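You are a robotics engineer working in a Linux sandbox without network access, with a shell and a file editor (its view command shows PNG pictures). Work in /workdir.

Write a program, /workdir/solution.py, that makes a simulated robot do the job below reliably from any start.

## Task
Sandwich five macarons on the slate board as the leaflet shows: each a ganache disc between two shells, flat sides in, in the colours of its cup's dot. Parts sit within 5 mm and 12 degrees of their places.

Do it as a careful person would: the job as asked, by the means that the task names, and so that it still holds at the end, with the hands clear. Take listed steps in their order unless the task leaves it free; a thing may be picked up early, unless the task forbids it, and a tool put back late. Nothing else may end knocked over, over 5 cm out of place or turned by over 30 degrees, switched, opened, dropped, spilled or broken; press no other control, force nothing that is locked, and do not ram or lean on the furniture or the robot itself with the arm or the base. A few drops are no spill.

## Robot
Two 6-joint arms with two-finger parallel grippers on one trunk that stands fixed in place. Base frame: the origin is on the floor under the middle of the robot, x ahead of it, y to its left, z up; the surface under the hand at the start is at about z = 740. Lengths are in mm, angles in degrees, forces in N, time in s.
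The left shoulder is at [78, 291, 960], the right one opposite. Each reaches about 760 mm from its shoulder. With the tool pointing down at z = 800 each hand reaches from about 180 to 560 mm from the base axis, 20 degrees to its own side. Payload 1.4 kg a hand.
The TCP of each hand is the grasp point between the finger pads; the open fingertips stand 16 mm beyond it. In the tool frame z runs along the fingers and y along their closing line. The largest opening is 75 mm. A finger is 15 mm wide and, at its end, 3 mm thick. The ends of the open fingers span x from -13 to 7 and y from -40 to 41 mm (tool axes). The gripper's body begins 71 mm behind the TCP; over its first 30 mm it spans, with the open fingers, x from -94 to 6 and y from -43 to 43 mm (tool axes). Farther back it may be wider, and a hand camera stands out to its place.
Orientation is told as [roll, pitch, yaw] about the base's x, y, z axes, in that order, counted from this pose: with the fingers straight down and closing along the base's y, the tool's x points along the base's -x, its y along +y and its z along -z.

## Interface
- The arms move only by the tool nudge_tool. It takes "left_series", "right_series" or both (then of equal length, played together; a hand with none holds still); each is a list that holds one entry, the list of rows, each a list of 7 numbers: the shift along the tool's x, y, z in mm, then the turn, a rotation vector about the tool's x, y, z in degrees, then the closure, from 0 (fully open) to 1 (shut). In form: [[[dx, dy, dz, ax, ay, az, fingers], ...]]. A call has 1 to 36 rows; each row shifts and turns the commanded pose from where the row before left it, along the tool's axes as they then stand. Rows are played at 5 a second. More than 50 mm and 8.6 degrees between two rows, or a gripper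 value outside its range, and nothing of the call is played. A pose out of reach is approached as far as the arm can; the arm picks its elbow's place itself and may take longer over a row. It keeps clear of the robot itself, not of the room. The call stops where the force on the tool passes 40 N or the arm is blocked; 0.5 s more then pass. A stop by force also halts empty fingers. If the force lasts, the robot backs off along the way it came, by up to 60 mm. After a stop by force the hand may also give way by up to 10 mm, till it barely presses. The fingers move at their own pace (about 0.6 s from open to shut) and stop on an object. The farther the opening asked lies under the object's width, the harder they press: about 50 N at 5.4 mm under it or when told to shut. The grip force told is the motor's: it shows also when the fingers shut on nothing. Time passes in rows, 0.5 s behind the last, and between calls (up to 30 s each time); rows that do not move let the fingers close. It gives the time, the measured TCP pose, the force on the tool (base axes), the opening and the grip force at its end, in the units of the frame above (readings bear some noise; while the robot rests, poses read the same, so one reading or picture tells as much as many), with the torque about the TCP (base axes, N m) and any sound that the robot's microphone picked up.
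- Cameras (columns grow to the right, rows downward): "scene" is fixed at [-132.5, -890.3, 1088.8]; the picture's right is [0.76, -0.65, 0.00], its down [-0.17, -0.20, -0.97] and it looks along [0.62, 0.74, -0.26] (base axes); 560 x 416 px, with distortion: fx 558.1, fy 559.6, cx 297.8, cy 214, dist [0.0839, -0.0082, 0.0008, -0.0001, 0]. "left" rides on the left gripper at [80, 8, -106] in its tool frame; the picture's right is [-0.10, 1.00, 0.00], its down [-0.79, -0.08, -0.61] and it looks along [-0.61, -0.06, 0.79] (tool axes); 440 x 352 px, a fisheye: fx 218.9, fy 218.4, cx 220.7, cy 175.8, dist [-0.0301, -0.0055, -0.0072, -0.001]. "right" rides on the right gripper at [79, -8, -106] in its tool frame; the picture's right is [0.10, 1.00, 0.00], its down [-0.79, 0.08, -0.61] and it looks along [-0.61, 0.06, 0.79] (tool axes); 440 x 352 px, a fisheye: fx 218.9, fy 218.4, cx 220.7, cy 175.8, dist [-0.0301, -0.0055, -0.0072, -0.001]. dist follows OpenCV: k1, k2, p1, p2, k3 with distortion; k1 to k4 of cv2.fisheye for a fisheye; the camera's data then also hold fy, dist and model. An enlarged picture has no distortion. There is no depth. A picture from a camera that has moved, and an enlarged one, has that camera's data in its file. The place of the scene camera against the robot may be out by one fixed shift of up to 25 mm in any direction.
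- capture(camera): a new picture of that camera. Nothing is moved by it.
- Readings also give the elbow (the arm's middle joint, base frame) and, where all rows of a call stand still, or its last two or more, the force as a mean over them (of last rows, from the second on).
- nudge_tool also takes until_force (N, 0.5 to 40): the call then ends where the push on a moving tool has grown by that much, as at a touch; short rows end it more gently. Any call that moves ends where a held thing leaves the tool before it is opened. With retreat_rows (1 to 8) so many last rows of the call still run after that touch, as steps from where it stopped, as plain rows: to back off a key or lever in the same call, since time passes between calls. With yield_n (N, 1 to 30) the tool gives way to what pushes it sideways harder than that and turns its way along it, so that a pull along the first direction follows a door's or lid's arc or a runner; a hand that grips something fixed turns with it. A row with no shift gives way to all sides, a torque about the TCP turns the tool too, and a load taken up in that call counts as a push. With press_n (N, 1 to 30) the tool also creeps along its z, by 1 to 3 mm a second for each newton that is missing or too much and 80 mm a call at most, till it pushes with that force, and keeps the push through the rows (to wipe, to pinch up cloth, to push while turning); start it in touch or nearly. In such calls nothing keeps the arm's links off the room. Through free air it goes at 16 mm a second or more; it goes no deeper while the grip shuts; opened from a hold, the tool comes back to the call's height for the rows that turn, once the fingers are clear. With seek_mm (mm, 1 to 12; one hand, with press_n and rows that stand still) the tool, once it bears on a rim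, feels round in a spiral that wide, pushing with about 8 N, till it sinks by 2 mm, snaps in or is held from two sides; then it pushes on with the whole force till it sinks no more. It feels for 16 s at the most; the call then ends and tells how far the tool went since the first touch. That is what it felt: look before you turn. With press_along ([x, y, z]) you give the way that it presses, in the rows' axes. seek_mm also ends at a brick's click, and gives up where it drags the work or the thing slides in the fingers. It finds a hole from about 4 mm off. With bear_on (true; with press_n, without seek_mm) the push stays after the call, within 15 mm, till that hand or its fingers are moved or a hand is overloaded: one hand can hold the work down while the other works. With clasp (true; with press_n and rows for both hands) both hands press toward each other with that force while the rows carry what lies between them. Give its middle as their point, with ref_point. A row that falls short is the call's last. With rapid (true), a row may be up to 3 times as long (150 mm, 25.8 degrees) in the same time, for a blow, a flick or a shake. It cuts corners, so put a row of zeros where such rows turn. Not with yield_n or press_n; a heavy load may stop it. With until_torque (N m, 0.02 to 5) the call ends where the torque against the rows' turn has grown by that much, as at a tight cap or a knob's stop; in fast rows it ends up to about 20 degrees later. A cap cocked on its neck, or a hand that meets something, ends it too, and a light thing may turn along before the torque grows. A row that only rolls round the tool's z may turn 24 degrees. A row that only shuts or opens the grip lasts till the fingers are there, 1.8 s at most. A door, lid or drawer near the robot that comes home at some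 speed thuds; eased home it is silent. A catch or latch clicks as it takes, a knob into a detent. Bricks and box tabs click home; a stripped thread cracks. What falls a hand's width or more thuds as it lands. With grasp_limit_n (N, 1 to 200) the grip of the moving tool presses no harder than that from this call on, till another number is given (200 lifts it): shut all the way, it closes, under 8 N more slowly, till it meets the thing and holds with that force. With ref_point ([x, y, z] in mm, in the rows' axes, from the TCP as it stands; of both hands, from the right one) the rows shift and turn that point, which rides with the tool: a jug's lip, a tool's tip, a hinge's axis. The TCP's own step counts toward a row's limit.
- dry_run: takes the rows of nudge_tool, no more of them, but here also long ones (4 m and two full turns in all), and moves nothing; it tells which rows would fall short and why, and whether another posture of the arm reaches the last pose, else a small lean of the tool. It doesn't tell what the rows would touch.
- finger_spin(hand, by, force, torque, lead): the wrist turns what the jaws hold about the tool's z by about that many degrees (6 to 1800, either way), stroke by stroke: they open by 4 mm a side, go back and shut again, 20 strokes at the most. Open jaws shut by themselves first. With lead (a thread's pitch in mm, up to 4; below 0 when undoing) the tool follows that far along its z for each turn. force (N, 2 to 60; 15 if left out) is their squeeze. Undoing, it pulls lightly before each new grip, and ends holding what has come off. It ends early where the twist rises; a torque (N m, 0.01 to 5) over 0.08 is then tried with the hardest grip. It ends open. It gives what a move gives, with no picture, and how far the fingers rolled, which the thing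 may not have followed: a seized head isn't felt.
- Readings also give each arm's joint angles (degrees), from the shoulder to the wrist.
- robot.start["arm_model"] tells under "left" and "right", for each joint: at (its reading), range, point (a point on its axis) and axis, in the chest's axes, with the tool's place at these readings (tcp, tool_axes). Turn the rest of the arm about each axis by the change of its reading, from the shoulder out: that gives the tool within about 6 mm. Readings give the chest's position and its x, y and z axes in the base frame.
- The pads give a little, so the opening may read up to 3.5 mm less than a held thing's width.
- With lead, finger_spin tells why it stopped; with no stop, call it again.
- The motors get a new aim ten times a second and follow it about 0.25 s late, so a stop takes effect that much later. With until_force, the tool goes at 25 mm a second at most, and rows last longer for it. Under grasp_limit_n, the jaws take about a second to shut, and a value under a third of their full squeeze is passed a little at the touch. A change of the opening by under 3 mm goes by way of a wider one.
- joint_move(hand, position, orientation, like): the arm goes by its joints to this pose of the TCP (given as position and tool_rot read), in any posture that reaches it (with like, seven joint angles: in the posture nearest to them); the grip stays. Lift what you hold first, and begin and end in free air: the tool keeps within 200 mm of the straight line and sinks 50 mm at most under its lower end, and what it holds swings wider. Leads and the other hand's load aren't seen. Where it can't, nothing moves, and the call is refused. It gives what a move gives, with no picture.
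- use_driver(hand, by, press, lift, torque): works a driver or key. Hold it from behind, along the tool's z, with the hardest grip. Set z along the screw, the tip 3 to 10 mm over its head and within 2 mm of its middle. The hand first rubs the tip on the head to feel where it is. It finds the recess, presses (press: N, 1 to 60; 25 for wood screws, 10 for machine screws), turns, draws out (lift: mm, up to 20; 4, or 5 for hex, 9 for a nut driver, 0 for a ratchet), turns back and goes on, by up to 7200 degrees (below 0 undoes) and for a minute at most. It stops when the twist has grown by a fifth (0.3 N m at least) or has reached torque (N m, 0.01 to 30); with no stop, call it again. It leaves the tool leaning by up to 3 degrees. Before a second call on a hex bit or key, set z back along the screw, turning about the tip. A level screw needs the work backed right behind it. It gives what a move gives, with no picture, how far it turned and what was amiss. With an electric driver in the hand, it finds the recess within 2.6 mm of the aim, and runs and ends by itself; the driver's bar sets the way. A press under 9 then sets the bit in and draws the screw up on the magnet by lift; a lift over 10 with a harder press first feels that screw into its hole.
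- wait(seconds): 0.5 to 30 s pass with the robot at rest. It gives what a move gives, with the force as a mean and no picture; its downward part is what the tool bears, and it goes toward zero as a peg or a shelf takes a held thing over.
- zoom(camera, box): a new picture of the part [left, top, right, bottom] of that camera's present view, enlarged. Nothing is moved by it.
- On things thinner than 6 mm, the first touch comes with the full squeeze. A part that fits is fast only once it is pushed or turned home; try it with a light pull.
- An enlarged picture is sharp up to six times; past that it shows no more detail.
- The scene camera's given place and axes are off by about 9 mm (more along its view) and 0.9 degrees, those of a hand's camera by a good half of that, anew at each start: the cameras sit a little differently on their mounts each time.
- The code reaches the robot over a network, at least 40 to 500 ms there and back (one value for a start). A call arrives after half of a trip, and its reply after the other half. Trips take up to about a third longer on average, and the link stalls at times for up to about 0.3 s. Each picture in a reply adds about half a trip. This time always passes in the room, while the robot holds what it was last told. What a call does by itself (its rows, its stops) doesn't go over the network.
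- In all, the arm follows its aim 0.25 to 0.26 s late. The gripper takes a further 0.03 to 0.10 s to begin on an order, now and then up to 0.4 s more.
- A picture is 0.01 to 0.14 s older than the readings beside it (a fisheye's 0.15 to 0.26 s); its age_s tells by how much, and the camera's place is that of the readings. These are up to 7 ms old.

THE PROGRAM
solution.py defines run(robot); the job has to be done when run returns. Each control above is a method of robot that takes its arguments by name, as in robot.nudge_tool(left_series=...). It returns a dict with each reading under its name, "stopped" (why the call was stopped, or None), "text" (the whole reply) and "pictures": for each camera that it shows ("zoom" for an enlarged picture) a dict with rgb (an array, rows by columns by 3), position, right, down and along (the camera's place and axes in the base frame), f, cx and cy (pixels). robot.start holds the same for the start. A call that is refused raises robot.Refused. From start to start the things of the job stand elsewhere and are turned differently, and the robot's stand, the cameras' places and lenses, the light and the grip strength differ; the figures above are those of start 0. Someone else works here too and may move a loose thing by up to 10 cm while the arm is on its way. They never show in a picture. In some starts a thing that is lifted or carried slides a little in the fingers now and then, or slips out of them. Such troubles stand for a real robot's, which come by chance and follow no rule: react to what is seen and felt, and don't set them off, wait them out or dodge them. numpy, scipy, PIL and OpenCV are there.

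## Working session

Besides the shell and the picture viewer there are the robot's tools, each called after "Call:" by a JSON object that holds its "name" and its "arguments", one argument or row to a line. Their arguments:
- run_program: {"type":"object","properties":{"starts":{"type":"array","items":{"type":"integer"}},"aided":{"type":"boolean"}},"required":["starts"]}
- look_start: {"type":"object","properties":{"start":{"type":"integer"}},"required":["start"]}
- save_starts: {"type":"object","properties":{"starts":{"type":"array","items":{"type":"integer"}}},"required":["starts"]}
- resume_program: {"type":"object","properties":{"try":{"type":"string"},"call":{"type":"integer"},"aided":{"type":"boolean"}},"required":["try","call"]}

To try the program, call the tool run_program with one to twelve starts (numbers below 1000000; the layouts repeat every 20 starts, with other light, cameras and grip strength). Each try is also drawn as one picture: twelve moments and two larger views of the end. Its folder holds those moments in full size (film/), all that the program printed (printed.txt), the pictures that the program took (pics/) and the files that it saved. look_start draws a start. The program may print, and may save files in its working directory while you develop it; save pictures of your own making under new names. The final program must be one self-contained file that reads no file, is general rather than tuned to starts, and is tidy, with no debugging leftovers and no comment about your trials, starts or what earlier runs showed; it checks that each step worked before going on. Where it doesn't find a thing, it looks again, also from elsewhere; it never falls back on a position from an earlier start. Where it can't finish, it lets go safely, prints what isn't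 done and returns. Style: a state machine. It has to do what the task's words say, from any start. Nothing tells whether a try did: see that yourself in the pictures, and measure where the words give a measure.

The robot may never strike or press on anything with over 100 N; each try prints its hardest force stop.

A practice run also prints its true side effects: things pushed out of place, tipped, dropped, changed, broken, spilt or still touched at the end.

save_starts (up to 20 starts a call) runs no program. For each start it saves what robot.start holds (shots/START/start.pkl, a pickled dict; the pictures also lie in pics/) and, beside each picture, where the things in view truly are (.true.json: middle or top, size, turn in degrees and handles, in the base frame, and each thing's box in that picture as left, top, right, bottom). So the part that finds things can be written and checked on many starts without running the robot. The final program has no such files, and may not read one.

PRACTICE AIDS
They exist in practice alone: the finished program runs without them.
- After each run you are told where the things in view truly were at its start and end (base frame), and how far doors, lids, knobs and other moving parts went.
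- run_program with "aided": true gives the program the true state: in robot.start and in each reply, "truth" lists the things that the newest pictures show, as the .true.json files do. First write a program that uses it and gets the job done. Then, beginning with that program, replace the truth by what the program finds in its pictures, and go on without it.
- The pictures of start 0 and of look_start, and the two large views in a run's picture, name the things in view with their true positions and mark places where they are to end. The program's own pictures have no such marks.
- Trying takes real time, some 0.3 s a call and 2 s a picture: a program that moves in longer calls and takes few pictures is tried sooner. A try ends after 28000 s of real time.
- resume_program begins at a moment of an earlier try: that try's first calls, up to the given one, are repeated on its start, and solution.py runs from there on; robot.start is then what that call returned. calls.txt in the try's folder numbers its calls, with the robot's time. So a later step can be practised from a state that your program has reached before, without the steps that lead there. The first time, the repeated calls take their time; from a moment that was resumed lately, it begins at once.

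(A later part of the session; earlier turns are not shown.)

```bash
cd /workdir && cat src/a_head.py src/b_geom.py src/c_vision.py
```

```text
"""Sandwich five macarons on the slate board.

The layers go on in the leaflet's order: all lower shells (flat side up), all
ganache discs, all upper shells (flat side down).  The hand cameras find the
things and calibrate the arms against them; every grasp and every placing is
aimed from a close picture and checked in another one.  A part that no single
arm can bring to its cup is handed over on a free spot of its tray.

Units: mm, degrees, N.  Positions are in the base frame unless said otherwise.
"""
import itertools
from collections import Counter
from copy import copy
from dataclasses import dataclass, field, replace
from enum import Enum, auto

import cv2
import numpy as np
from scipy.optimize import linear_sum_assignment
from scipy.spatial.transform import Rotation

# ---------------------------------------------------------------- the things

TABLE_Z, TRAY_Z, LEDGE_Z, SLATE_Z, RIM_Z = 740.0, 744.0, 748.5, 753.9, 758.1
CUP_OFFSETS, DOT_OFFSET = 66.0 * np.arange(-2, 3), 39.8
SLATE = np.array([-168, -56.5, 0]), np.array([168, 29.5, SLATE_Z])      # its corners, from the middle cup
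TRAY_REACH = 150.0                                                      # of the parts from their tray's middle
UP = np.array([0.0, 0.0, 1.0])


def lathe(profile):
    """Points on a body of revolution, from (height, radius) pairs."""
    turn = np.linspace(0, 2 * np.pi, 72, endpoint=False)
    return np.array([[r * np.cos(a), r * np.sin(a), z] for z, r in profile for a in turn])


SHELL_PROFILE = [(-5, 20.0), (-3, 20.65), (-0.5, 20.05), (1.5, 19.2), (3, 17.4), (4.2, 13.5), (5, 5)]
SHAPES = {
    'upper': lathe(SHELL_PROFILE),
    'lower': lathe([(-z, r) for z, r in SHELL_PROFILE]),
    'ganache': lathe([(-4, 17.5), (-3.1, 18.7), (3.1, 18.7), (4, 17.5)]),
    'dot': lathe([(0, 12.55)]),
    'rim': lathe([(0, 24.35), (SLATE_Z - RIM_Z, 24.35)]),
}
# The lit tops; the flanks under them may be lost in shadow.
FACES = {**SHAPES, 'lower': lathe([(5, 19.85), (3.3, 20.45)]), 'ganache': lathe([(4, 17.5), (3.1, 18.7)]),
         'rim': lathe([(0, 24.35)])}

DIAMETER = {'disc': 39.5, 'upper': 41.0, 'lower': 41.0, 'ganache': 37.2, 'dot': 25.1, 'rim': 48.7}
USUAL_Z = {'disc': 749.0, 'dot': SLATE_Z, 'rim': RIM_Z}
HALF_HEIGHT = {'lower': 5.0, 'ganache': 4.0, 'upper': 5.0}
FLAT_UP = {'lower': 1, 'ganache': 0, 'upper': -1}
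LAYERS = ['lower', 'ganache', 'upper']
STACK_Z = {'lower': 759.7, 'ganache': 768.4, 'upper': 777.6}    # middles of the parts in a cup

SHELL_COLOURS = {'green': (150, 188, 111), 'yellow': (217, 188, 81), 'purple': (159, 123, 178),
                 'blue': (107, 156, 190), 'brown': (121, 83, 58)}
GANACHE_COLOURS = {'mango': (240, 150, 58), 'vanilla': (228, 222, 205), 'caramel': (212, 165, 100),
                   'raspberry': (187, 56, 70), 'chocolate': (84, 63, 51)}
COLOURS = {**SHELL_COLOURS, **GANACHE_COLOURS}
# Hue range (degrees) and least saturations by which coloured discs are cut out of a picture.
HUE_BANDS = [((6, 66), (0.24, 0.32, 0.42)), ((6, 28), (0.32,)), ((38, 66), (0.32,)), ((66, 145), (0.15, 0.25)),
             ((172, 228), (0.14, 0.22, 0.3, 0.37)), ((245, 320), (0.09, 0.16, 0.22)), ((325, 368), (0.4,))]
WHITE_LEVELS = (110, 130, 150, 170, 190, 210, 228, 243)
LEAST_AGREEMENT, MOST_DOUBT, SIDE_CLEAR = 0.7, 5.0, 0.4

LEAFLET_HALF_WIDTH, LEAFLET_LENGTH, LEAFLET_LEAN = 210.0, 300.0, 30.0

# ----------------------------------------------------------------- the robot

CAMERA_MOUNT = {'left': np.array([79.5, 7.8, -106.3]), 'right': np.array([79.5, -7.8, -106.3])}
FINGERTIP = np.array([6.5, 0.0, 16.0])      # tool frame: between the near corners of the tips
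FULL_OPENING = 75.3
GRIP_FORCE, TOUCH_FORCE, STOP_FORCE = 10, 4, 12
CLOSE_UP = [110, 70, 330, 246]              # part of a hand camera's view around the fingertips
# Corners of a finger and of the gripper's body (tool frame; a finger's y counts from its pad).
FINGER_ENDS = [np.array(corners, float) for corners in (
    [(6.5, 0, 16), (6.5, 3, 16), (-3.5, 0, 16), (-3.5, 3, 16), (6.5, 0, -12), (6.5, 7, -12), (-32, 0, -12)],
    [(6.5, 0, -12), (6.5, 7, -12), (-32, 0, -12), (6.5, 0, -66), (6.5, 28, -66), (-94, 0, -66), (-94, 24, -66)])]
GRIPPER_BODY = np.array([(x, y, z) for x in (6, -94) for y in (-62, 62) for z in (-62, -104)], float)
# Balls (x, y, z, radius) that stand for a finger and for the rest of the hand when room is reckoned.
FINGER_BALLS = np.array([(4.5, 1.5, 14, 2), (-2, 1.5, 14, 2), (2, 3, 0, 4.5), (-14, 3, 2, 4),
                         (-3, 7, -25, 9), (-42, 7, -25, 9), (-80, 12, -62, 14)])
BODY_BALLS = np.array([(x, y, -82, 19) for x in (-8, -78) for y in (-46, 0, 46)] + [(82, 0, -110, 20)])
ARM_RADIUS = 50.0
LEAST_ELBOW, STEADY_ELBOW = 20.0, 40.0      # an arm stretched beyond the second is slow to settle
PLAY = np.array([0.03, 0.27, 0.12, 0.5, 0.45, 0.44])    # how far friction holds each joint behind its command
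PLATFORM = np.array([-400, -500, 0]), np.array([168, 500, 856])     # the robot's own stand

# ------------------------------------------------------------------ the work

HOVER_Z = 805.0                                             # of the fingertips, between the places
TIP_HEIGHT = {'lower': 5.5, 'ganache': 3.0, 'upper': 3.0}   # of the fingertips over a held part's underside
# Steps by which a part goes down onto its goal.  An upper shell isn't pressed: it would drag the ganache along.
SET_HEIGHTS = {'lower': (4, 1, -1, -2), 'ganache': (4, 1, -1), 'upper': (4, 1, 1)}
GRIP_SPREAD = np.array([2.0, 0.7, 1.5])                     # of a held part's place in the fingers
HELD_LOOKS = 0.99                                           # of its size, as the fingers shade its edge
OPEN_BY = 13.0                                              # over a part's width
LEDGE_ROOM = 12.0                                           # between a finger and a tray's outer edge
PITCHES = np.arange(-10.0, 46, 5)
RELAY_COST = 2.5
AIM_WITHIN, GOOD_WITHIN, ALLOWED = 2.0, 3.0, 4.0            # of a part from its place

# Stances as fingertips' x, y, z, then yaw and pitch.
PARKS = {'left': (203, 505, 965, 55, 0), 'right': (265, -443, 965, -35, 0)}
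FIRST_LOOKS = [(340, -400, 950, -15, 55), (290, -340, 890, -15, 15), (300, -250, 870, 15, 30), (270, -130, 890, 5, 5)]
# The other looks hold for a leaflet that stands at NEAR_LEAFLET, and are shifted with the real one.
NEAR_LEAFLET = np.array([450.0, -190.0, 0.0])
CLOSE_LOOKS = {
    'right': [(340, -20, 850, 45, 30), (310, -100, 850, -10, 10), (320, -250, 835, 20, 20),
              (300, -500, 850, -25, 10), (380, -490, 835, -20, 30)],
    'left': [(340, 270, 950, -5, 55), (330, 290, 845, -45, 30), (430, 170, 835, -10, 30), (290, 160, 850, -5, 10),
             (330, 40, 845, 10, 25), (300, -20, 855, -50, 20)]}
# Places from which a lost thing is sought: first counted from its last place, then from the leaflet.
NEARBY_LOOKS = [(0, 0), (-70, 0), (0, 110), (0, -110), (80, 0)]
TABLE_LOOKS = [(-150, 0), (-150, -170), (-140, -340), (-20, -340), (-150, 170), (-130, 350), (-10, 350)]

# ------------------------------------------------------------------ geometry

TOOL_DOWN = np.diag([-1.0, 1.0, -1.0])
JOINTS = [0, 1, 3, 4, 5, 6]


def norm(v):
    return float(np.linalg.norm(v))


def turn(rotvec):
    """Rotation matrix of a rotation vector in degrees (also of a stack of them)."""
    flat = Rotation.from_rotvec(np.reshape(rotvec, (-1, 3)), degrees=True).as_matrix()
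    return flat.reshape(np.shape(rotvec) + (3,))


def rotvec(matrix):
    return Rotation.from_matrix(matrix.reshape(-1, 3, 3)).as_rotvec(degrees=True).reshape(matrix.shape[:-1])


def attitude(yaw, pitch):
    """Tool axes with a level closing line and the fingers leaning forward by pitch."""
    return turn(np.multiply.outer(yaw, UP)) @ turn(np.multiply.outer(pitch, [0, -1, 0])) @ TOOL_DOWN


def bearing(v):
    return float(np.degrees(np.arctan2(v[1], v[0])))


def heading(yaw):
    angle = np.radians(yaw)
    return np.stack([np.cos(angle), np.sin(angle), np.zeros_like(angle)], -1)


def gap(a, b):
    """Distance as seen from above."""
    return norm(np.subtract(a[:2], b[:2]))


def box_distance(points, low, high):
    return np.linalg.norm(np.maximum(np.maximum(low - points, points - high), 0), axis=-1)


def line_distance(points, a, b):
    share = np.clip(np.sum((points - a) * (b - a), -1) / np.sum((b - a) ** 2, -1), 0, 1)
    return np.linalg.norm(points - a - share[..., None] * (b - a), axis=-1)


def at_height(p, z):
    return np.array([p[0], p[1], z], float)


def flip(matrix):
    """Transpose, for stacks too."""
    return np.swapaxes(matrix, -1, -2)


def apply(matrix, vector):
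    """Matrix times vector, for stacks of either."""
    return (matrix @ np.asarray(vector, float)[..., None])[..., 0]


class Chain:
    """Kinematics of one arm."""

    def __init__(self, model, chest):
        self.home = np.array(model['at'])[JOINTS]
        self.limits = np.array(model['range'])[JOINTS]
        self.points = np.array(model['point'])[JOINTS] + chest
        axes = np.array(model['axis'])[JOINTS]
        self.axes = axes / np.linalg.norm(axes, axis=1, keepdims=True)
        self.tcp = np.array(model['tcp']) + chest
        self.tool = Rotation.from_matrix(np.array(model['tool_axes']).T).as_matrix()
        self.shoulder = self.points[0]

    def forward(self, q):
        """TCP, tool axes, joint points and joint axes at the angles q (also at a stack of them)."""
        steps = turn(self.axes * (q - self.home)[..., None])
        rot, shift = np.broadcast_to(np.eye(3), q.shape[:-1] + (3, 3)), np.zeros(3)
        points, axes = [], []
        for j in range(6):
            points.append(rot @ self.points[j] + shift)
            axes.append(rot @ self.axes[j])
            rot = rot @ steps[..., j, :, :]
            shift = points[-1] - rot @ self.points[j]
        return rot @ self.tcp + shift, rot @ self.tool, np.stack(points, -2), np.stack(axes, -2)

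    def inverse(self, p, rot, margin=0.0):
        """Joint angles for a pose (also for a stack), and how far, about in mm, they fall short."""
        q = np.broadcast_to(self.home, p.shape[:-1] + (6,)).copy()
        low, high = self.limits[:, 0] + margin, self.limits[:, 1] - margin
        for _ in range(20):
            here, rot_here, points, axes = self.forward(q)
            miss = np.concatenate([p - here, 200 * np.radians(rotvec(rot @ flip(rot_here)))], -1)
            jac = np.concatenate([np.cross(axes, here[..., None, :] - points), 200 * axes], -1)
            step = np.degrees(np.linalg.solve(jac @ flip(jac) + 20 * np.eye(6), jac @ miss[..., None]))[..., 0]
            step *= np.minimum(1, 25 / (np.abs(step).max(-1, keepdims=True) + 1e-9))
            q, before = np.clip(q + step, low, high), q
            if np.abs(q - before).max() < 0.003:
                break
        return q, np.linalg.norm(miss, axis=-1)


# ------------------------------------------------------------------ pictures

class View:
    """A hand camera's picture, the arm's angles, and the camera's true pose as far as it is known."""

    def __init__(self, picture, q, opening):
        self.rgb = picture['rgb'].astype(np.float32)
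        self.focal = np.array([picture['f'], picture.get('fy', picture['f'])])
        self.middle = np.array([picture['cx'], picture['cy']]) - 0.5
        self.fisheye = picture['dist'] if picture.get('model') == 'fisheye' else None
        self.q, self.opening = q, opening
        self.drift = np.zeros(6)
        self.pos = self.rot = None
        self.gripper = self.cover = None
        self.sightings = []

    def _stretch(self, angle):
        k, a2 = self.fisheye, np.minimum(angle ** 2, 1.7)
        return 1 + a2 * (k[0] + a2 * (k[1] + a2 * (k[2] + a2 * k[3])))

    def pixels(self, points):
        local = (np.asarray(points, float) - self.pos) @ self.rot
        if self.fisheye is None:
            flat = local[..., :2] / np.maximum(local[..., 2:], 0.05 * np.linalg.norm(local, axis=-1, keepdims=True))
            return flat * self.focal + self.middle
        radius = np.maximum(np.linalg.norm(local[..., :2], axis=-1, keepdims=True), 1e-9)
        angle = np.arctan2(radius, local[..., 2:])
        return local[..., :2] / radius * angle * self._stretch(angle) * self.focal + self.middle

    def rays(self, pixels):
        flat = (np.asarray(pixels, float) - self.middle) / self.focal
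        radius = np.maximum(np.linalg.norm(flat, axis=-1, keepdims=True), 1e-9)
        angle = np.arctan(radius)
        if self.fisheye is not None:
            for _ in range(8):
                angle = radius / self._stretch(angle)
        return np.concatenate([flat / radius * np.sin(angle), np.cos(angle)], -1) @ self.rot.T

    def on_plane(self, pixels, z):
        rays = self.rays(pixels)
        return self.pos + rays * (z - self.pos[2]) / np.minimum(rays[..., 2:], -0.02)

    def colours(self, pixels):
        grid = np.asarray(pixels, np.float32).reshape(-1, pixels.shape[-2], 2)
        return cv2.remap(self.rgb, grid, None, cv2.INTER_LINEAR).reshape(pixels.shape[:-1] + (3,))

    def pixels_per_mm(self, point):
        return self.focal[0] / norm(point - self.pos)

    def _fill(self, points, level, margin):
        hull = cv2.convexHull(np.round(self.pixels(points)).astype(np.int32))
        cv2.fillConvexPoly(self.cover, hull, level)
        cv2.polylines(self.cover, [hull], True, level, max(1, int(2 * margin * self.pixels_per_mm(points.mean(0)))))

    def level(self, centre):
        """Of two things that overlap in the picture, the one with the higher level hides the other."""
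        return float(centre[2] - 0.01 * gap(centre, self.pos))

    def block_out(self, things=()):
        """Note what the gripper and these (kind, centre) things hide."""
        self.cover = np.zeros(self.rgb.shape[:2], np.float32)
        for kind, centre in sorted(things, key=lambda thing: self.level(thing[1])):
            self._fill(SHAPES[kind] + centre, self.level(centre), 1.0)
        for corners in self.gripper:
            self._fill(corners, 1e4, 1.0)
        if self.fisheye is not None:
            rows, columns = np.indices(self.cover.shape)
            self.cover[np.hypot(columns - self.middle[0], rows - self.middle[1]) > 0.97 * self.focal[0]] = 1e4

    def shows(self, pixels, level=1e3):
        """Which pixels lie in the picture with nothing of a higher level in front."""
        size = np.array(self.cover.shape[::-1])
        index = np.clip(np.round(pixels), 0, size - 1).astype(int)
        inside = ((pixels > 1) & (pixels < size - 2)).all(-1)
        return inside & (self.cover[index[..., 1], index[..., 0]] < level + 0.2)

    def ring(self, centre, radius, count=24):
        """Pixels of a level circle."""
        angles = np.linspace(0, 2 * np.pi, count, endpoint=False)
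        return self.pixels(centre + radius * np.c_[np.cos(angles), np.sin(angles), np.zeros(count)])

    def colour_around(self, centre, radius, level=1e3):
        """Median colour on a level circle, or None where too little of it shows."""
< truncated lines 304-322 >
... every list of colour readings its own name, so that they fit best together."""
    names = list(names)
    _, picks = linear_sum_assignment([[np.mean([unlikeness(rgb, name) for rgb in readings]) for name in names]
                                      for readings in colours])
    return [names[i] for i in picks]


def akin(rgb, other):
    """Whether two colours may be the same one under another exposure."""
    a, b = chroma(rgb) - 1 / 3, chroma(other) - 1 / 3
    return norm(a - b) < 0.03 + 0.65 * max(norm(a), norm(b))


@dataclass
class Blob:
    """A round patch: a disc of any kind, a cup's dot or a cup's rim."""
    sort: str
    centre: np.ndarray
    width: float
    colour: np.ndarray
    flaw: float


def find_blobs(view, slack=0.15):
    """The round patches in a picture whose sizes are right within this share."""
    smooth = cv2.GaussianBlur(view.rgb, (0, 0), 0.7)
    hue, saturation, value = cv2.split(cv2.cvtColor(smooth / 255, cv2.COLOR_RGB2HSV))
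    masks = [((hue - low) % 360 < high - low) & (saturation > least) & (value > 0.1)
             for (low, high), leasts in HUE_BANDS for least in leasts]
    masks += [(smooth.min(2) > level) & (saturation < 0.3) for level in WHITE_LEVELS]
    blobs = [_as_blob(view, contour, slack) for mask in masks
             for contour in cv2.findContours(mask.astype(np.uint8), cv2.RETR_LIST, cv2.CHAIN_APPROX_NONE)[0]]
    kept = []
    for blob in sorted(filter(None, blobs), key=lambda b: b.flaw):
        if all(gap(blob.centre, other.centre) > 0.5 * other.width for other in kept):
            kept.append(blob)
    return kept


def _as_blob(view, contour, slack):
    area = -cv2.contourArea(contour, True)      # holes run the other way round
    if area < 40 or area < 0.88 * cv2.contourArea(cv2.convexHull(contour)):
        return None
    pixels, z = contour[:, 0].astype(float), USUAL_Z['disc']
    points = view.on_plane(pixels, z)
    centre = points.mean(0)
    slope = gap(centre, view.pos) / (view.pos[2] - z)
    if slope > 3 or view.shows(pixels, view.level(centre + 4 * UP)).mean() < 0.85:
        return None
    along = heading(bearing(centre - view.pos))
    frame = np.array([along, np.cross(UP, along)])
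    local = (points - centre) @ frame.T
    length, width = np.ptp(local, axis=0) + 0.7 / view.pixels_per_mm(centre)
    fill = cv2.contourArea(local.astype(np.float32)) / (np.pi / 4 * np.prod(np.ptp(local, axis=0)) + 1e-6)
    if not (15 < width < 70 and 0.88 < fill < 1.12 and 1 - slack < length / width < 1 + slack + 0.22 * slope):
        return None
    centre = centre + (local.max(0) + local.min(0)) / 2 @ frame
    core, colour, ground = (view.colour_around(centre, share * width) for share in (0.08, 0.4, 0.62))
    sort = None if core is None or colour is None or ground is None else _sort_of(core, colour, ground, width)
    if sort is None or abs(np.log(width / DIAMETER[sort])) > slack + 0.04:
        return None
    centre = view.on_plane(view.pixels(centre), USUAL_Z[sort])
    return Blob(sort, centre, width, colour, abs(fill - 1) + abs(np.log(width / DIAMETER[sort])))


def _sort_of(core, colour, ground, width):
    white = colour.min() > 0.8 * colour.max()
    stands_out = ground.sum() < 0.88 * colour.sum()
    if white and core.sum() < 0.55 * colour.sum() and width > 33:
        return 'rim'
    if norm(np.log((core + 20) / (colour + 20))) < 0.3 and width > 29:
        return 'disc' if stands_out or colour.min() < 0.9 * colour.max() else None
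    return 'dot' if stands_out else None


@dataclass
class Sighting:
    """A thing's middle as measured in one picture: in the camera's frame, with its weights."""
    local: np.ndarray
    weights: np.ndarray
    share: float = 1.0          # of the whole outline, the part that fitted
    agreement: float = 1.0      # of the visible outline, the part that fitted
    colour: np.ndarray = None
    mark: object = None         # what was seen,
    spot: np.ndarray = None     # and which point of it (x and y in its own frame, z as it is)

    def centre(self, view):
        return view.pos + view.rot @ self.local

    def centre_at(self, view, z):
        """The middle, if it lies at height z, and by how many spreads its size disagrees with that."""
        centre = self.centre(view)
        rise = np.linalg.solve(self.weights.T @ self.weights, view.rot[2])
        spread = rise @ view.rot[2] + 0.8 ** 2
        return centre + view.rot @ rise * (z - centre[2]) / spread, (centre[2] - z) / np.sqrt(spread)


def rough_sighting(view, blob, mark):
    """A blob as a sighting of a mark; its size tells its distance."""
    ray = blob.centre - view.pos
    sight, distance = ray / norm(ray), norm(view.on_plane(view.pixels(blob.centre), USUAL_Z['disc']) - view.pos)
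    along = np.outer(sight, sight)
    weights = (np.eye(3) - along) / (1 + 1 / view.pixels_per_mm(blob.centre)) + along / (0.05 * distance)
    return Sighting(sight * distance * DIAMETER[blob.sort] / blob.width @ view.rot, weights @ view.rot,
                    mark=mark, spot=USUAL_Z[blob.sort] * UP)


def outline(view, shape, centre, count=56):
    """Points spaced round a shape as it is seen: their offsets from its middle, pixels and outward normals."""
    pixels = view.pixels(shape + centre)
    hull = cv2.convexHull(pixels.astype(np.float32), returnPoints=False)[:, 0]
    hull = np.r_[hull, hull[0]]
    run = np.r_[0, np.cumsum(np.linalg.norm(np.diff(pixels[hull], axis=0), axis=1))]
    stops = np.linspace(0, run[-1], count, endpoint=False)
    offsets = np.array([np.interp(stops, run, column) for column in shape[hull].T]).T
    pixels = view.pixels(offsets + centre)
    tangents = np.roll(pixels, -1, 0) - np.roll(pixels, 1, 0)
    normals = tangents[:, ::-1] * [1, -1] / (np.linalg.norm(tangents, axis=1, keepdims=True) + 1e-9)
    return offsets, pixels, normals * np.sign(np.sum(normals * (pixels - pixels.mean(0))))


def find_edges(view, pixels, normals, reach, colour, kind):
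    """Where along each normal the thing ends (in pixels), whether that is clear, and whether its hue runs on.

    A coloured part ends where its hue ends, so that shade and shadow don't count.  Without a colour,
    or where the hue runs on into the part below, the steepest fall into the dark is taken."""
    steps = np.arange(-reach - 2, reach + 2.01, 0.5)
    strip = view.colours(pixels[:, None] + normals[:, None] * steps[:, None])
    change = np.pad(strip[:, 2:] - strip[:, :-2], ((0, 0), (1, 1), (0, 0)))
    index, rows = np.arange(len(steps)), np.arange(len(pixels))
    strength, runs_on = -change.sum(2) / np.sqrt(3), np.zeros(len(pixels), bool)
    end = np.argmax(strength / (strip.sum(2) + 10) ** 2, 1) - 1.5
    if colour is not None:
        hue_end = np.argmin(np.cumsum(_foreignness(strip, colour, kind) - 0.5, 1), 1) + 0.5
        runs_on = hue_end > len(steps) - 2
        end = np.where(runs_on, end, hue_end)
        strength = np.where(runs_on[:, None], strength, np.linalg.norm(change, axis=2))
    peak = np.argmax(strength * (np.abs(index - end[:, None]) <= 3), 1)
    top = strength[rows, peak]
    weights = np.maximum(strength - 0.5 * top[:, None], 0) * (np.abs(index - peak[:, None]) <= 3)
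    clear = (top > np.where(runs_on, 8, 4)) & (peak > 2) & (peak < len(steps) - 3)
    return (weights * steps).sum(1) / np.maximum(weights.sum(1), 1e-6), clear, runs_on


def _foreignness(strip, colour, kind):
    """0 where a colour may be the part's own, lit or shaded; 1 where it is not.  Strips run outward."""
    own, tints = chroma(colour) - 0.333, chroma(strip) - 0.333
    light = strip.sum(2)
    ratio = light / np.clip(light[:, :4].mean(1, keepdims=True), 0.75 * colour.sum(), 1.6 * colour.sum())
    if kind == 'ganache' and colour.min() > (0.72 if colour.mean() > 90 else 0.8) * colour.max():
        darkest = 0.8 if colour.min() < 245 else 0.95
        return np.clip(np.maximum(np.linalg.norm(tints - own, axis=2) / 0.07, 0.5 + (darkest - ratio) / 0.3), 0, 1)
    darkest = 0.0 if kind == 'upper' else 0.68
    along = tints @ own / norm(own)
    across = np.linalg.norm(tints - along[..., None] * own / norm(own), axis=2)
    paler = (1 - along / norm(own)) / 0.75
    other_hue = across / (0.035 + 0.45 * np.maximum(along, 0))
    return np.clip(np.max([paler, other_hue, (ratio - 1.15) / 0.5, 0.5 + (darkest - ratio) / 0.4], 0), 0, 1)


def fit_outline(view, kind, guess, reach=4.0, slant=0.01):
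    """Fit a shape's outline to the picture's edges, from a guess at most reach mm off; it may tilt by about slant.

    On the near side an edge may be the top's brink or the bottom of the flank, whichever it is closer to."""
    centre, tilt, level = np.array(guess, float), np.zeros(3), view.level(guess)
    scale = view.pixels_per_mm(centre)
    if (centre - view.pos) @ view.rot[:, 2] < 40 or scale * DIAMETER[kind] < 11:
        return None
    colour = None
    if kind in LAYERS:
        colour = view.colour_around(centre + UP * HALF_HEIGHT[kind] * 0.8, 11, level)
        if colour is None:
            return None
    tolerance = 0.35 + (0.3 if kind in LAYERS else 0.1) * scale
    for span, leeway in ((reach, 0.1), (reach / 2, 0.5), (1.2, 8)):
        face, whole = (shapes[kind] @ turn(tilt).T for shapes in (FACES, SHAPES))
        offsets, pixels, normals = outline(view, face, centre)
        flank = np.subtract(*[(view.pixels(shape + centre) @ normals.T).max(0) for shape in (whole, face)])
        shifts, clear, runs_on = find_edges(view, pixels + normals * flank[:, None] / 2, normals,
                                            max(2.5, span * scale) + flank.max() / 2, colour, kind)
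        shifts += flank / 2
        seen = np.all([view.shows(pixels + normals * step[:, None], level)
                       for step in (0 * flank - 2, flank / 2, flank + 2)], 0)
        use = seen & clear & ~(runs_on & (span == reach))
        if use.sum() < 12:
            return None
        nudged = [offsets + axis for axis in np.eye(3)] + [offsets @ turn(axis).T for axis in np.eye(3)[:2]]
        jac = ((view.pixels(np.array(nudged) + centre) - pixels) * normals).sum(2).T
        step = np.zeros(5)
        for width in tolerance * np.array([8, 4, 3, 2, 1.5, 1, 1, 1]):
            edges = shifts - flank * (shifts - jac @ step > flank / 2)
            weights = use / (1 + ((edges - jac @ step) / width) ** 2) ** 2
            weights /= 1 + (flank / width / 2) ** 2 * (width > tolerance)
            normal = jac.T @ (jac * weights[:, None])
            prior = np.diag(width / np.array([8, 8, leeway, slant, slant])) ** 2
            step = np.linalg.solve(normal + prior, jac.T @ (weights * edges))
        centre, tilt = centre + step[:3], tilt + [*step[3:], 0]
    fitted = use & (np.abs(edges - jac @ step) < 2 * tolerance)
    distance = norm(centre - view.pos)
    sight = (centre - view.pos) / distance
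    size_error = (0.12 + 0.25 / scale) / (DIAMETER[kind] / 2)
    spread = (np.linalg.inv((normal + prior * [0, 0, 0, 1, 1]) / (1.5 * tolerance) ** 2 + np.eye(5) / 50 ** 2)[:3, :3]
              + np.eye(3) * (0.1 + 0.2 / scale) ** 2 + np.outer(sight, sight) * (size_error * distance) ** 2)
    weights = np.linalg.cholesky(np.linalg.inv(spread)).T @ view.rot
    agreement = fitted.sum() / max(np.sum(fitted | seen & ~runs_on), 1)
    return Sighting((centre - view.pos) @ view.rot, weights, fitted.mean(), agreement, colour)


def flatness(view, centre, colour):
    """Up to 1 for a shell that lies flat side up, down to -1 for one dome up; 0 where the view doesn't tell.

    The flat side's brink is ruffled, so the far edge is rough; a dome hides that brink and looks smooth."""
    scale, steepness = view.pixels_per_mm(centre), (view.pos - centre)[2] / norm(view.pos - centre)
    angles = np.linspace(-70, 70, 141)
    outward = heading(bearing(centre - view.pos) + angles)
    brink = centre + 3 * UP + 19.7 * outward
    pixels = view.pixels(brink)
    normals = view.pixels(brink + outward) - pixels
    stretch = np.linalg.norm(normals, axis=1)
    normals /= stretch[:, None]
    shifts, clear, runs_on = find_edges(view, pixels, normals, 3.5 * scale, colour, 'upper')
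    clear &= ~runs_on & view.shows(pixels + 2 * normals, view.level(centre + 3 * UP))
    if clear.mean() < 0.7 or not 0.45 < steepness < 0.95:
        return 0.0
    radii = (shifts / stretch)[clear]
    ruffle = radii - np.polyval(np.polyfit(angles[clear], radii, 4), angles[clear])
    ruffle = np.convolve(ruffle, np.ones(5) / 5, 'valid')
    roughness = np.percentile(np.abs(ruffle), 70) + 1e-3
    grain = 0.02 + 0.06 / (scale * steepness)
    ruffled = np.hypot(grain, 0.17)
    verdict = np.log(roughness ** 2 / (grain * ruffled)) / np.log(ruffled / grain)
    return float(np.clip(verdict, -1, 1) * np.clip(scale - 0.7, 0, 1))


def find_ledges(view, centre, reach):
    """Points on a tray's raised edge within reach of a place: a straight line beyond which it stays darker."""
    angles, across, along = np.arange(0, 360, 5.0), np.arange(20, reach + 8, 1.0), np.arange(-30, 31, 3.0)
    points = (at_height(centre, LEDGE_Z) + heading(angles)[:, None, None] * across[:, None, None]
              + heading(angles + 90)[:, None, None] * along[:, None])
    pixels = view.pixels(points)
    light = np.where(view.shows(pixels, level=0), np.log(view.colours(pixels).mean(-1) + 10), np.nan)
    falls = (light - np.max([np.roll(light, -k, 1) for k in range(2, 9)], 0))[:, :-8] > 0.35
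    return points[:, :-8][falls & (falls.sum(-1, keepdims=True) >= 9)]


def find_fingertips(views, mount_pos, mount_rot):
    """The fingertips' middle in the camera's frame, from close-ups of the open fingers on a light ground."""
    step = 0.2
    xs, ys = np.arange(-22, 32, step), np.arange(-62, 62, step)
    plane = np.stack(np.broadcast_arrays(xs[:, None], ys, FINGERTIP[2]), -1)
    local = (plane - mount_pos) @ mount_rot
    light = np.max([view.colours(view.pixels(view.pos + local @ view.rot.T)).mean(2) for view in views], 0)
    finger, ground = np.percentile(light[:20], 8), np.median(light)
    if ground < 1.8 * finger:
        return None
    dark = cv2.morphologyEx((light < (finger + ground) / 2).astype(np.uint8), cv2.MORPH_OPEN, np.ones((5, 5)))
    labels = cv2.connectedComponents(dark)[1]
    corners = []
    for side in (-1, 1):
        rooted = labels[0][(labels[0] > 0) & (side * ys > 15)]
        if not len(rooted):
            return None
        mask = labels == np.bincount(rooted).argmax()
        apex = np.nonzero(mask.any(1))[0].max()
        rows = mask[max(apex - int(7 / step), 0):max(apex - int(2 / step), 1)]
        if rows.sum(1).max() * step > 14:
            return None
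        corners.append([xs[apex], side * (np.median([np.min(side * ys[row]) for row in rows]) - step / 2)])
    (x_a, y_a), (x_b, y_b) = corners
    scale = views[0].opening / (y_b - y_a)
    if abs(x_a - x_b) > 2.5 or not 0.85 < scale < 1.15:
        return None
    return scale * (np.array([[(x_a + x_b) / 2, (y_a + y_b) / 2, FINGERTIP[2]]]) - mount_pos) @ mount_rot
```

```bash
cd /workdir && cat src/d_calib.py src/e_hand.py src/g_plan.py
```

```text
# --------------------------------------------------------------- calibration

@dataclass(eq=False)
class Mark:
    """A thing's place for as long as it lies still; it ties the pictures of that time together."""
    centre: np.ndarray
    yaw: float = 0.0
    anchor: np.ndarray = None       # its place as the leading hand sees it


class Calibration:
    """What one arm's readings truly mean, learnt from the pictures of its camera.

    The flaws are: joint offsets, the sag of three joints under load, shift and lean of the
    arm's base, turn and shift of the camera's mount.  Each picture also has a small drift."""

    USUAL = np.r_[np.zeros(6), 0.06, 0.08, 0.5, np.zeros(11)]
    SPREAD = np.r_[[3.5] * 6, 0.05, 0.06, 0.3, [8] * 3, [1.2] * 2, [0.6] * 3, [5] * 3]
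    DRIFT = np.r_[[0.15] * 3, [0.5] * 3]
    RECENT = 10

    def __init__(self, chain, mount_pos, mount_rot, leads):
        self.chain, self.mount_pos, self.mount_rot, self.leads = chain, mount_pos, mount_rot, leads
        self.flaws, self.drift = self.USUAL.copy(), np.zeros(6)
        self.survey, self.recent = [], []
        self.fingertips = None

    def _loads(self, q):
        """Gravity's torque on shoulder, elbow and wrist, in N m."""
        tcp, rot, points, axes = self.chain.forward(q)
        shoulder, elbow, wrist, knuckle = np.moveaxis(points, -2, 0)[1:5]
        masses = [(1.5, (shoulder + elbow) / 2), (1.0, (elbow + wrist) / 2), (0.4, knuckle),
                  (0.9, tcp + rot @ [-44, 0, -110])]
        return np.stack([sum(np.sum(np.cross(place - points[..., j, :], -0.00981 * mass * UP) * axes[..., j, :], -1)
                             for mass, place in masses[j - 1:]) for j in (1, 2, 3)], -1)

    def _tool(self, q, flaws, drift):
        sag = (flaws[..., 6:9] * self._loads(q)) @ np.eye(6)[1:4]
        tcp, rot = self.chain.forward(q + flaws[..., :6] + sag)[:2]
        lean = turn(flaws[..., 12:14] @ np.eye(3)[:2])
        tcp = self.chain.shoulder + apply(lean, tcp - self.chain.shoulder) + flaws[..., 9:12]
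        return tcp + drift[..., 3:], turn(drift[..., :3]) @ lean @ rot

    def _mount(self, flaws):
        return self.mount_pos + flaws[..., 17:20], self.mount_rot @ turn(flaws[..., 14:17])

    def fingertip_pose(self, q):
        """Where the fingertips truly are at these readings, and the true tool axes."""
        tcp, rot = self._tool(q, self.flaws, self.drift)
        return tcp + rot @ FINGERTIP, rot

    def readings_for(self, tip, rot, rounds=3):
        """The TCP and tool axes that are read when the fingertips truly have this pose."""
        read_pos, read_rot = tip - rot @ FINGERTIP, rot
        for _ in range(rounds):
            q = self.chain.inverse(read_pos, read_rot)[0]
            reached_pos, reached_rot = self.chain.forward(q)[:2]
            true_tip, true_rot = self.fingertip_pose(q)
            read_rot = rot @ flip(true_rot) @ reached_rot
            read_pos = reached_pos + (tip - rot @ FINGERTIP) - (true_tip - true_rot @ FINGERTIP)
        return read_pos, read_rot

    def place(self, view):
        """Give a view its true pose and the shape of the gripper in it."""
        tcp, rot = self._tool(view.q, self.flaws, view.drift)
        mount_pos, mount_rot = self._mount(self.flaws)
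        view.pos, view.rot = tcp + rot @ mount_pos, rot @ mount_rot
        fingers = [(corners + [0, view.opening / 2, 0]) * [1, side, 1] for corners in FINGER_ENDS for side in (1, -1)]
        view.gripper = [tcp + corners @ rot.T for corners in fingers + [GRIPPER_BODY]]

    def learn(self, view):
        """Add a picture taken at work; from now on its drift counts."""
        if view.sightings:
            self.recent = self.recent[1 - self.RECENT:] + [view]
            self.solve((6, 3, 3))
        self.drift = view.drift

    def solve(self, tolerances=(30, 15, 8, 5, 3, 3)):
        """Fit flaws, drifts and marks to all sightings; those many spreads off count little."""
        views = self.survey + self.recent
        owners = np.array([i for i, view in enumerate(views) for _ in view.sightings], int)
        sightings = [sighting for view in views for sighting in view.sightings]
        if not sightings:
            return
        marks = list(dict.fromkeys(sighting.mark for sighting in sightings))
        targets = np.array([marks.index(sighting.mark) for sighting in sightings])
        anchored = [i for i, mark in enumerate(marks) if mark.anchor is not None and not self.leads]
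        anchors = np.reshape([marks[i].anchor for i in anchored], (-1, 3))
        spots, measured, weights = (np.array([getattr(sighting, name) for sighting in sightings])
                                    for name in ('spot', 'local', 'weights'))
        q = np.array([view.q for view in views])
        places = np.ravel([[*mark.centre[:2], mark.yaw] for mark in marks])
        usual = np.r_[self.USUAL, np.zeros(6 * len(views)), places]
        spread = np.r_[self.SPREAD, np.tile(self.DRIFT, len(views)), np.full(len(places), 200.0)]

        def unpack(values):
            flaws, drifts, poses = np.split(values, [20, 20 + 6 * len(views)], 1)
            return flaws[:, None], drifts.reshape(len(values), -1, 6), poses.reshape(len(values), -1, 3)

        def misses(values):
            flaws, drifts, poses = unpack(values)
            tcp, rot = self._tool(q, flaws, drifts)
            mount_pos, mount_rot = self._mount(flaws)
            camera_pos, camera_rot = tcp + apply(rot, mount_pos), rot @ mount_rot
            points = (poses * [1, 1, 0])[:, targets] + apply(turn(poses[..., 2:] * UP)[:, targets], spots)
            local = apply(flip(camera_rot)[:, owners], points - camera_pos[:, owners])
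            found = [apply(weights, local - measured), (poses[:, anchored] - anchors) / [2, 2, 0.7]]
            if self.fingertips is not None:
                found.append((apply(flip(mount_rot), FINGERTIP - mount_pos) - self.fingertips) / 0.2)
            return np.concatenate(found, 1)

        values = np.r_[self.flaws, np.ravel([view.drift for view in views]), places]
        flaws, drifts, poses = unpack(robust_fit(misses, values, usual, spread, tolerances)[None])
        self.flaws = flaws[0, 0]
        for view, drift in zip(views, drifts[0]):
            view.drift = drift
            self.place(view)
        for mark, pose in zip(marks, poses[0]):
            mark.centre, mark.yaw = at_height(pose, 0), pose[2]
            if self.leads:
                mark.anchor = pose


def robust_fit(misses, values, usual, spread, tolerances):
    """Gauss-Newton with a prior.  misses maps a stack of values to a stack of rows of three."""
    probes = np.vstack([np.zeros(len(values)), 1e-4 * np.diag(spread)])
    for tolerance in tolerances:
        rows = misses(values + probes)
        rows = rows / np.sqrt(1 + np.sum(rows[0] ** 2, -1, keepdims=True) / tolerance ** 2)
        jac = (rows[1:] - rows[0]).reshape(len(values), -1) / 1e-4
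        slope = jac @ rows[0].ravel() + (values - usual) / spread
        values = values - spread * np.linalg.solve(jac @ jac.T + np.eye(len(values)), slope)
    return values


# --------------------------------------------------------------------- hands

@dataclass
class Stance:
    """Where the fingertips are, which way the hand faces and how far its fingers lean forward."""
    tip: np.ndarray
    yaw: float
    pitch: float

    @property
    def rot(self):
        return attitude(self.yaw, self.pitch)

    def at(self, z):
        return Stance(at_height(self.tip, z), self.yaw, self.pitch)


def stance_of(x, y, z, yaw, pitch):
    return Stance(np.array([x, y, z], float), yaw, pitch)


def camera_axes(picture):
    return Rotation.from_matrix(np.array([picture['right'], picture['down'], picture['along']]).T).as_matrix()


class Hand:
    """One arm with its gripper and its camera."""

    def __init__(self, robot, side):
        self.robot, self.side = robot, side
        self.chain = Chain(robot.start['arm_model'][side], np.array(robot.start['chest position']))
        self.closure = 0.0
        self.lag = np.zeros(6)      # of the joints behind their commands
        self._note(robot.start)
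        picture = robot.start['pictures'][side]
        self.camera_bias = picture['position'] - (self.read_pos + self.read_rot @ CAMERA_MOUNT[side])
        self.model = Calibration(self.chain, CAMERA_MOUNT[side], self.read_rot.T @ camera_axes(picture),
                                 leads=side == 'right')
        self.park = stance_of(*PARKS[side])
        self.park_angles = self.chain.inverse(self.park.tip, self.park.rot)[0]

    def _note(self, reply):
        self.read_pos = np.array(reply[f'{self.side}_position'], float)
        self.read_rot = Rotation.from_euler('xyz', reply[f'{self.side}_tool_rot'], degrees=True).as_matrix() @ TOOL_DOWN
        self.opening = reply[f'{self.side}_grip_width']
        self.support = reply[f'{self.side}_wrist_force'][2]

    def angles(self):
        return self.chain.inverse(self.read_pos, self.read_rot)[0]

    def pose(self):
        """The true place of the fingertips and the true tool axes."""
        return self.model.fingertip_pose(self.angles())

    def stance(self):
        tip, rot = self.pose()
        yaw = bearing(np.cross(rot[:, 1], UP))
        return Stance(tip, yaw, float(np.degrees(np.arctan2(rot[:, 2] @ heading(yaw), -rot[2, 2]))))

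    def _play(self, rows, **options):
        """Play rows; False if they were stopped or fell short."""
        for first in range(0, len(rows), 36):
            series = [[[*map(float, row), self.closure] for row in rows[first:first + 36]]]
            reply = self.robot.nudge_tool(**{f'{self.side}_series': series}, **options)
            self._note(reply)
            dbg(' move', self.side[0], len(rows), options, 't', reply['clock'], 'F', reply[f'{self.side}_wrist_force'], 'w', self.opening, reply[f'{self.side}_grasp_force'], reply['stopped'] or '', [k for k in reply if 'reach' in k] or '')  #dbg
            if reply['stopped'] or any('out of reach' in key for key in reply):
                return False
        return True

    def _arrival(self, q, stance):
        """The joint angles at a stance, coming straight from the angles q; notes how the joints will lag there."""
        start_pos, start_rot = self.chain.forward(q)[:2]
        pos, rot = self.model.readings_for(stance.tip, stance.rot)
        share = np.array([[0.5], [0.8], [0.95], [1.0]])
        path = self.chain.inverse(start_pos + (pos - start_pos) * share,
                                  turn(rotvec(rot @ start_rot.T) * share) @ start_rot)[0]
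        for step in np.diff([q, *path], axis=0):
            self.lag = np.clip(self.lag - 4 * step, -PLAY, PLAY)
        return path[-1]

    def move(self, stances, pace=1.0, rest=1, **options):
        """Go through these stances on straight lines, easing in and out at each; False if stopped on the way."""
        rows, q = [], self.angles()
        elbow = q[2]
        for stance in stances:
            pos, rot = self.chain.forward(q - self.lag)[:2]
            q = self._arrival(q, stance)
            goal_pos, goal_rot = self.chain.forward(q - self.lag)[:2]
            shift, twist = rot.T @ (goal_pos - pos), rotvec(rot.T @ goal_rot)
            count = int(np.ceil(1.5 * max(norm(shift) / 48, norm(twist) / 8.4, 0.01) / pace))
            share = np.linspace(0, 1, count + 1)
            share = share ** 2 * (3 - 2 * share)
            rows += [np.r_[turn(twist * a).T @ shift, twist] * (b - a) for a, b in zip(share, share[1:])]
        if min(elbow, q[2]) < STEADY_ELBOW and abs(q[2] - elbow) > 2:
            rest += 13
        done = self._play(rows + [np.zeros(6)] * rest, **options)
        self.lag = np.clip(self.lag + 0.35 * (self.angles() - q), -PLAY, PLAY) if done else np.zeros(6)
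        dbg('   to', stance.tip, round(stance.yaw), round(stance.pitch), 'miss', self.pose()[0] - stance.tip)  #dbg
        return done

    def ease_down(self, stance, heights=(4, 1, 0)):
        """Go down through these heights over a stance, each step making up for the last; a touch ends it."""
        in_air = self.support
        for above in heights:
            step = stance.at(stance.tip[2] + above)
            if self.pose()[0][2] > step.tip[2] + 0.7:
                stopped = not self.move([step], 0.2, until_force=STOP_FORCE)
                if stopped or above < 2 and self.support > in_air + TOUCH_FORCE:
                    return

    def set_opening(self, width):
        """The fingers go to this width with the next move."""
        self.closure = float(np.clip(1 - width / FULL_OPENING, 0, 1))

    def grip(self, width):
        self.set_opening(width)
        self._play([np.zeros(6)] * 2, grasp_limit_n=GRIP_FORCE)

    def look(self, close_up=False):
        if close_up:
            picture = self.robot.zoom(camera=self.side, box=CLOSE_UP)['pictures']['zoom']
        else:
            picture = self.robot.capture(camera=self.side)['pictures'][self.side]
        self.read_rot = camera_axes(picture) @ self.model.mount_rot.T
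        self.read_pos = picture['position'] - self.camera_bias - self.read_rot @ self.model.mount_pos
        view = View(picture, self.angles(), self.opening)
        self.model.place(view)
        view.block_out()
        return view


# ------------------------------------------------------------------ planning

def grasp_tip(kind, centre, yaw, pitch):
    """Where the fingertips go to hold a part by its widest line (also for stacks of angles)."""
    ahead = np.asarray(5.5 - 0.11 * pitch)[..., None] * heading(yaw)
    return centre - ahead + (TIP_HEIGHT[kind] - HALF_HEIGHT[kind]) * UP


def viewing_height(pitch):
    """The least height over its goal at which the hand's camera still looks down on it."""
    return max(10.0, 2.4 * (pitch - 25))


@dataclass
class Transfer:
    """One part's way in one hand: to its cup, or to a free spot from where the other hand goes on."""
    part: Part
    hand: Hand
    pitch: float
    spot: np.ndarray
    cost: float


class Planner:
    """Chooses hands, stances and ways that are in reach and clear of everything."""

    def __init__(self, scene, hands):
        self.scene, self.hands = scene, hands
        self.free_up_to = 0.0
        self.failed = []        # (hand, stance) that could not be reached

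    def _wall(self):
        """The wall stands somewhere behind the leaflet and behind every place where a part has lain."""
        self.free_up_to = max(self.free_up_to, self.scene.leaflet.centre[0] + 160,
                              *(part.centre[0] + 75 for part in self.scene.known_parts()))
        return self.free_up_to

    @staticmethod
    def _room_to_body(hand, q, balls):
        """The hand's room to the stand, the shoulder and the upper arm, as the robot reckons it from its readings."""
        tcp, rot, joints, _ = hand.chain.forward(q)
        centres = tcp[:, None] + balls[:, :3] @ flip(rot)
        shoulder, elbow = joints[:, 1:2], joints[:, 2:3]
        arm = [line_distance(centres, shoulder, end) - ARM_RADIUS for end in (elbow, shoulder - 150 * UP)]
        return np.min(np.min([box_distance(centres, *PLATFORM) + 5, *arm], 0) - balls[:, 3], 1)

    def _room(self, hand, tips, rots, opening, carried):
        """For a stack of poses: the arm's room (below 0 if out of reach), the fingers' room and the elbow's bend."""
        q, short = hand.chain.inverse(*hand.model.readings_for(tips, rots, 1), margin=4)
        elbow, *wrist = np.moveaxis(hand.chain.forward(q + hand.model.flaws[:6])[2], 1, 0)[2:]
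        arm = np.stack([(elbow + wrist[0]) / 2, *wrist], 1) + hand.model.flaws[9:12]
        fingers = FINGER_BALLS + [0, opening / 2, 0, 0]
        balls = np.vstack([fingers, fingers * [1, -1, 1, 1], BODY_BALLS])
        centres = np.concatenate([tips[:, None] + (balls[:, :3] - FINGERTIP) @ flip(rots), arm], 1)
        radii = np.r_[balls[:, 3], [ARM_RADIUS] * 4]

        leaflet = self.scene.leaflet
        slanted = (centres - at_height(leaflet.centre, TABLE_Z)) @ turn(leaflet.yaw * UP) @ turn([0, LEAFLET_LEAN, 0])
        other = next(h for h in self.hands if h is not hand)
        parked = other.chain.forward(other.park_angles)
        parked = np.vstack([parked[0], parked[2], (parked[2][1] + parked[2][2]) / 2])
        room = np.min([
            box_distance(slanted, [0, -LEAFLET_HALF_WIDTH, 0], [150, LEAFLET_HALF_WIDTH, LEAFLET_LENGTH]) - 10,
            box_distance(centres, *PLATFORM),
            self._wall() - centres[..., 0],
            np.linalg.norm(centres[..., None, :] - parked, axis=-1).min(-1) - 70,
            np.where(radii > 10, centres[..., 2] - RIM_Z + 5, 99)], 0) - radii
        room = np.min([room.min(1), self._room_to_body(hand, q, balls),
                       np.where(short < 1, q[:, 2] - LEAST_ELBOW, -short)], 0)

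        parts = [part for part in self.scene.known_parts()
                 if part is not carried and not (carried and part.placed and part.cup is carried.cup)]
        among = [np.maximum(np.linalg.norm((centres - part.centre)[..., :2], axis=-1) - DIAMETER[part.kind] / 2,
                            centres[..., 2] - part.centre[2] - HALF_HEIGHT[part.kind]) - radii for part in parts]
        return room, np.min([*among, self.scene.slate_distance(centres) - radii], (0, 2)), q[:, 2]

    def ratings(self, hand, part, centre, pitches=PITCHES):
        """For each pitch, the cost of the best way to hold a part at this place, and its yaw."""
        turns = np.arange(-75.0, 76, 15)
        pitch, yaw = np.meshgrid(pitches, bearing(centre - hand.chain.shoulder) + turns, indexing='ij')
        tips, rots = grasp_tip(part.kind, centre, yaw.ravel(), pitch.ravel()), attitude(yaw.ravel(), pitch.ravel())
        opening = DIAMETER[part.kind] + OPEN_BY
        room, among, bend = self._room(hand, tips, rots, opening, part)
        ledge = np.minimum(*(self.scene.ledge_distance(tips + rots @ [-5, way * opening / 2, 0]) for way in (1, -1)))
        cost = (np.maximum(1 - room / 25, 0) ** 2 * 3 + np.maximum(1 - among / 6, 0) ** 2 * 4
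                + np.maximum(LEDGE_ROOM - ledge, 0) + np.maximum(STEADY_ELBOW + 5 - bend, 0) ** 2 / 12)
        cost = np.where((room > 0) & (among > 0), cost, np.inf).reshape(pitch.shape)
        cost = cost + ((pitch - 15) / 12) ** 2 + (turns / 45) ** 2
        for stance in (stance for other, stance in self.failed if other is hand and gap(stance.tip, centre) < 25):
            cost = cost + 4 * ((np.abs(yaw - stance.yaw) < 20) & (np.abs(pitch - stance.pitch) < 8))
        return cost.min(1), yaw[0, cost.argmin(1)]

    def best_yaw(self, hand, part, centre, pitch):
        costs, yaws = self.ratings(hand, part, centre, [pitch])
        return yaws[0] if np.isfinite(costs[0]) else None

    def free_spots(self, part):
        """Middles for this part on spots of the trays that other parts have left."""
        others = [other.centre for other in self.scene.known_parts() if other is not part]
        return [spot + HALF_HEIGHT[part.kind] * UP for spot in self.scene.free_spots
                if all(gap(spot, centre) > 48 for centre in others)]

    def resting_spot(self, hand, part, pitch):
        """The free spot where this hand can best lay down the part that it holds, or None."""
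        rated = [(self.ratings(hand, part, spot, [pitch])[0][0] + gap(spot, part.centre) / 200, spot)
                 for spot in self.free_spots(part)]
        cost, spot = min(rated, key=lambda pair: pair[0], default=(np.inf, None))
        return spot if np.isfinite(cost) else None

    def transfer(self, part, aside=False):
        """The cheapest first leg of a part's way to its cup, or None.  If aside, it leads to a free spot."""
        picks = {hand: self.ratings(hand, part, part.centre)[0] for hand in self.hands}
        flat_view = np.maximum(PITCHES - 25, 0) / 1.8
        places = {hand: self.ratings(hand, part, self.scene.place_of(part))[0] + flat_view for hand in self.hands}
        options = [(hand, None, picks[hand] + places[hand] + (np.inf if aside else 0)) for hand in self.hands]
        if min(costs.min() for _, _, costs in options) > RELAY_COST:
            for spot in self.free_spots(part):
                stops = {hand: self.ratings(hand, part, spot)[0] for hand in self.hands}
                options += [(first, spot, picks[first] + stops[first] + RELAY_COST + np.min(stops[last] + places[last]))
                            for first, last in itertools.product(self.hands, repeat=2) if gap(spot, part.centre) > 20]
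        hand, spot, costs = min(options, key=lambda option: option[2].min())
        return Transfer(part, hand, PITCHES[costs.argmin()], spot, costs.min()) if np.isfinite(costs.min()) else None

    def lookouts(self, place, first):
        """Hands and stances from which to look for something: round its last place first, then everywhere."""
        spots = [at_height(place, HOVER_Z + 50) + [x, y, 0] for x, y in NEARBY_LOOKS]
        spots += [np.array([x, y, HOVER_Z + 70]) + self.scene.leaflet.centre for x, y in TABLE_LOOKS]
        for spot in spots:
            for hand in sorted(self.hands, key=lambda hand: hand is not first):
                yaw, pitch = np.reshape(np.meshgrid([0.0, -30, 30, -60, 60], [10.0, 0, 25]), (2, -1))
                yaw = yaw + bearing(spot - hand.chain.shoulder)
                room, _, bend = self._room(hand, np.tile(spot, (len(yaw), 1)), attitude(yaw, pitch), FULL_OPENING, None)
                room = np.minimum(room, bend - STEADY_ELBOW)
                if room.max() > 5:
                    best = np.argmax(np.minimum(room, 20))
                    first = hand
                    yield hand, Stance(spot, yaw[best], pitch[best])
                    break

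    def _lane(self, hand, y, z):
        """A stance in the free lane in front of the leaflet."""
        tip = np.array([max(self.scene.leaflet.centre[0] - 140, 315), y, z])
        return Stance(tip, 0.7 * bearing(tip - hand.chain.shoulder), 12.0)

    def route(self, hand, goal, carried):
        """Stances that lead to a goal with room to spare, or else with the most room; None if there is none."""
        start = hand.stance()
        a, b = start.tip[1], goal.tip[1]
        detours = [[]] + [[self._lane(hand, y, z) for y in ys] for z in (HOVER_Z, HOVER_Z + 70)
                          for ys in ([(a + b) / 2], [0.75 * a + 0.25 * b], [0.25 * a + 0.75 * b], [a], [b],
                                     [0.75 * a + 0.25 * b, 0.25 * a + 0.75 * b], [a, b])]
        best, most = None, -4.0
        share = np.linspace(0, 1, 14)[:, None]
        for detour in detours:
            stops = np.array([[*s.tip, s.yaw, s.pitch] for s in [start, *detour, goal]])
            path = np.vstack([p + (q - p) * share for p, q in zip(stops, stops[1:])])
            room, among, _ = self._room(hand, path[:, :3], attitude(path[:, 3], path[:, 4]), hand.opening, carried)
            room = np.minimum(room, 2 * among)
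            if room.min() > min(25, room[0] - 2, room[-1] - 2):
                return detour + [goal]
            if room.min() > most:
                best, most = detour + [goal], room.min()
        return best
```

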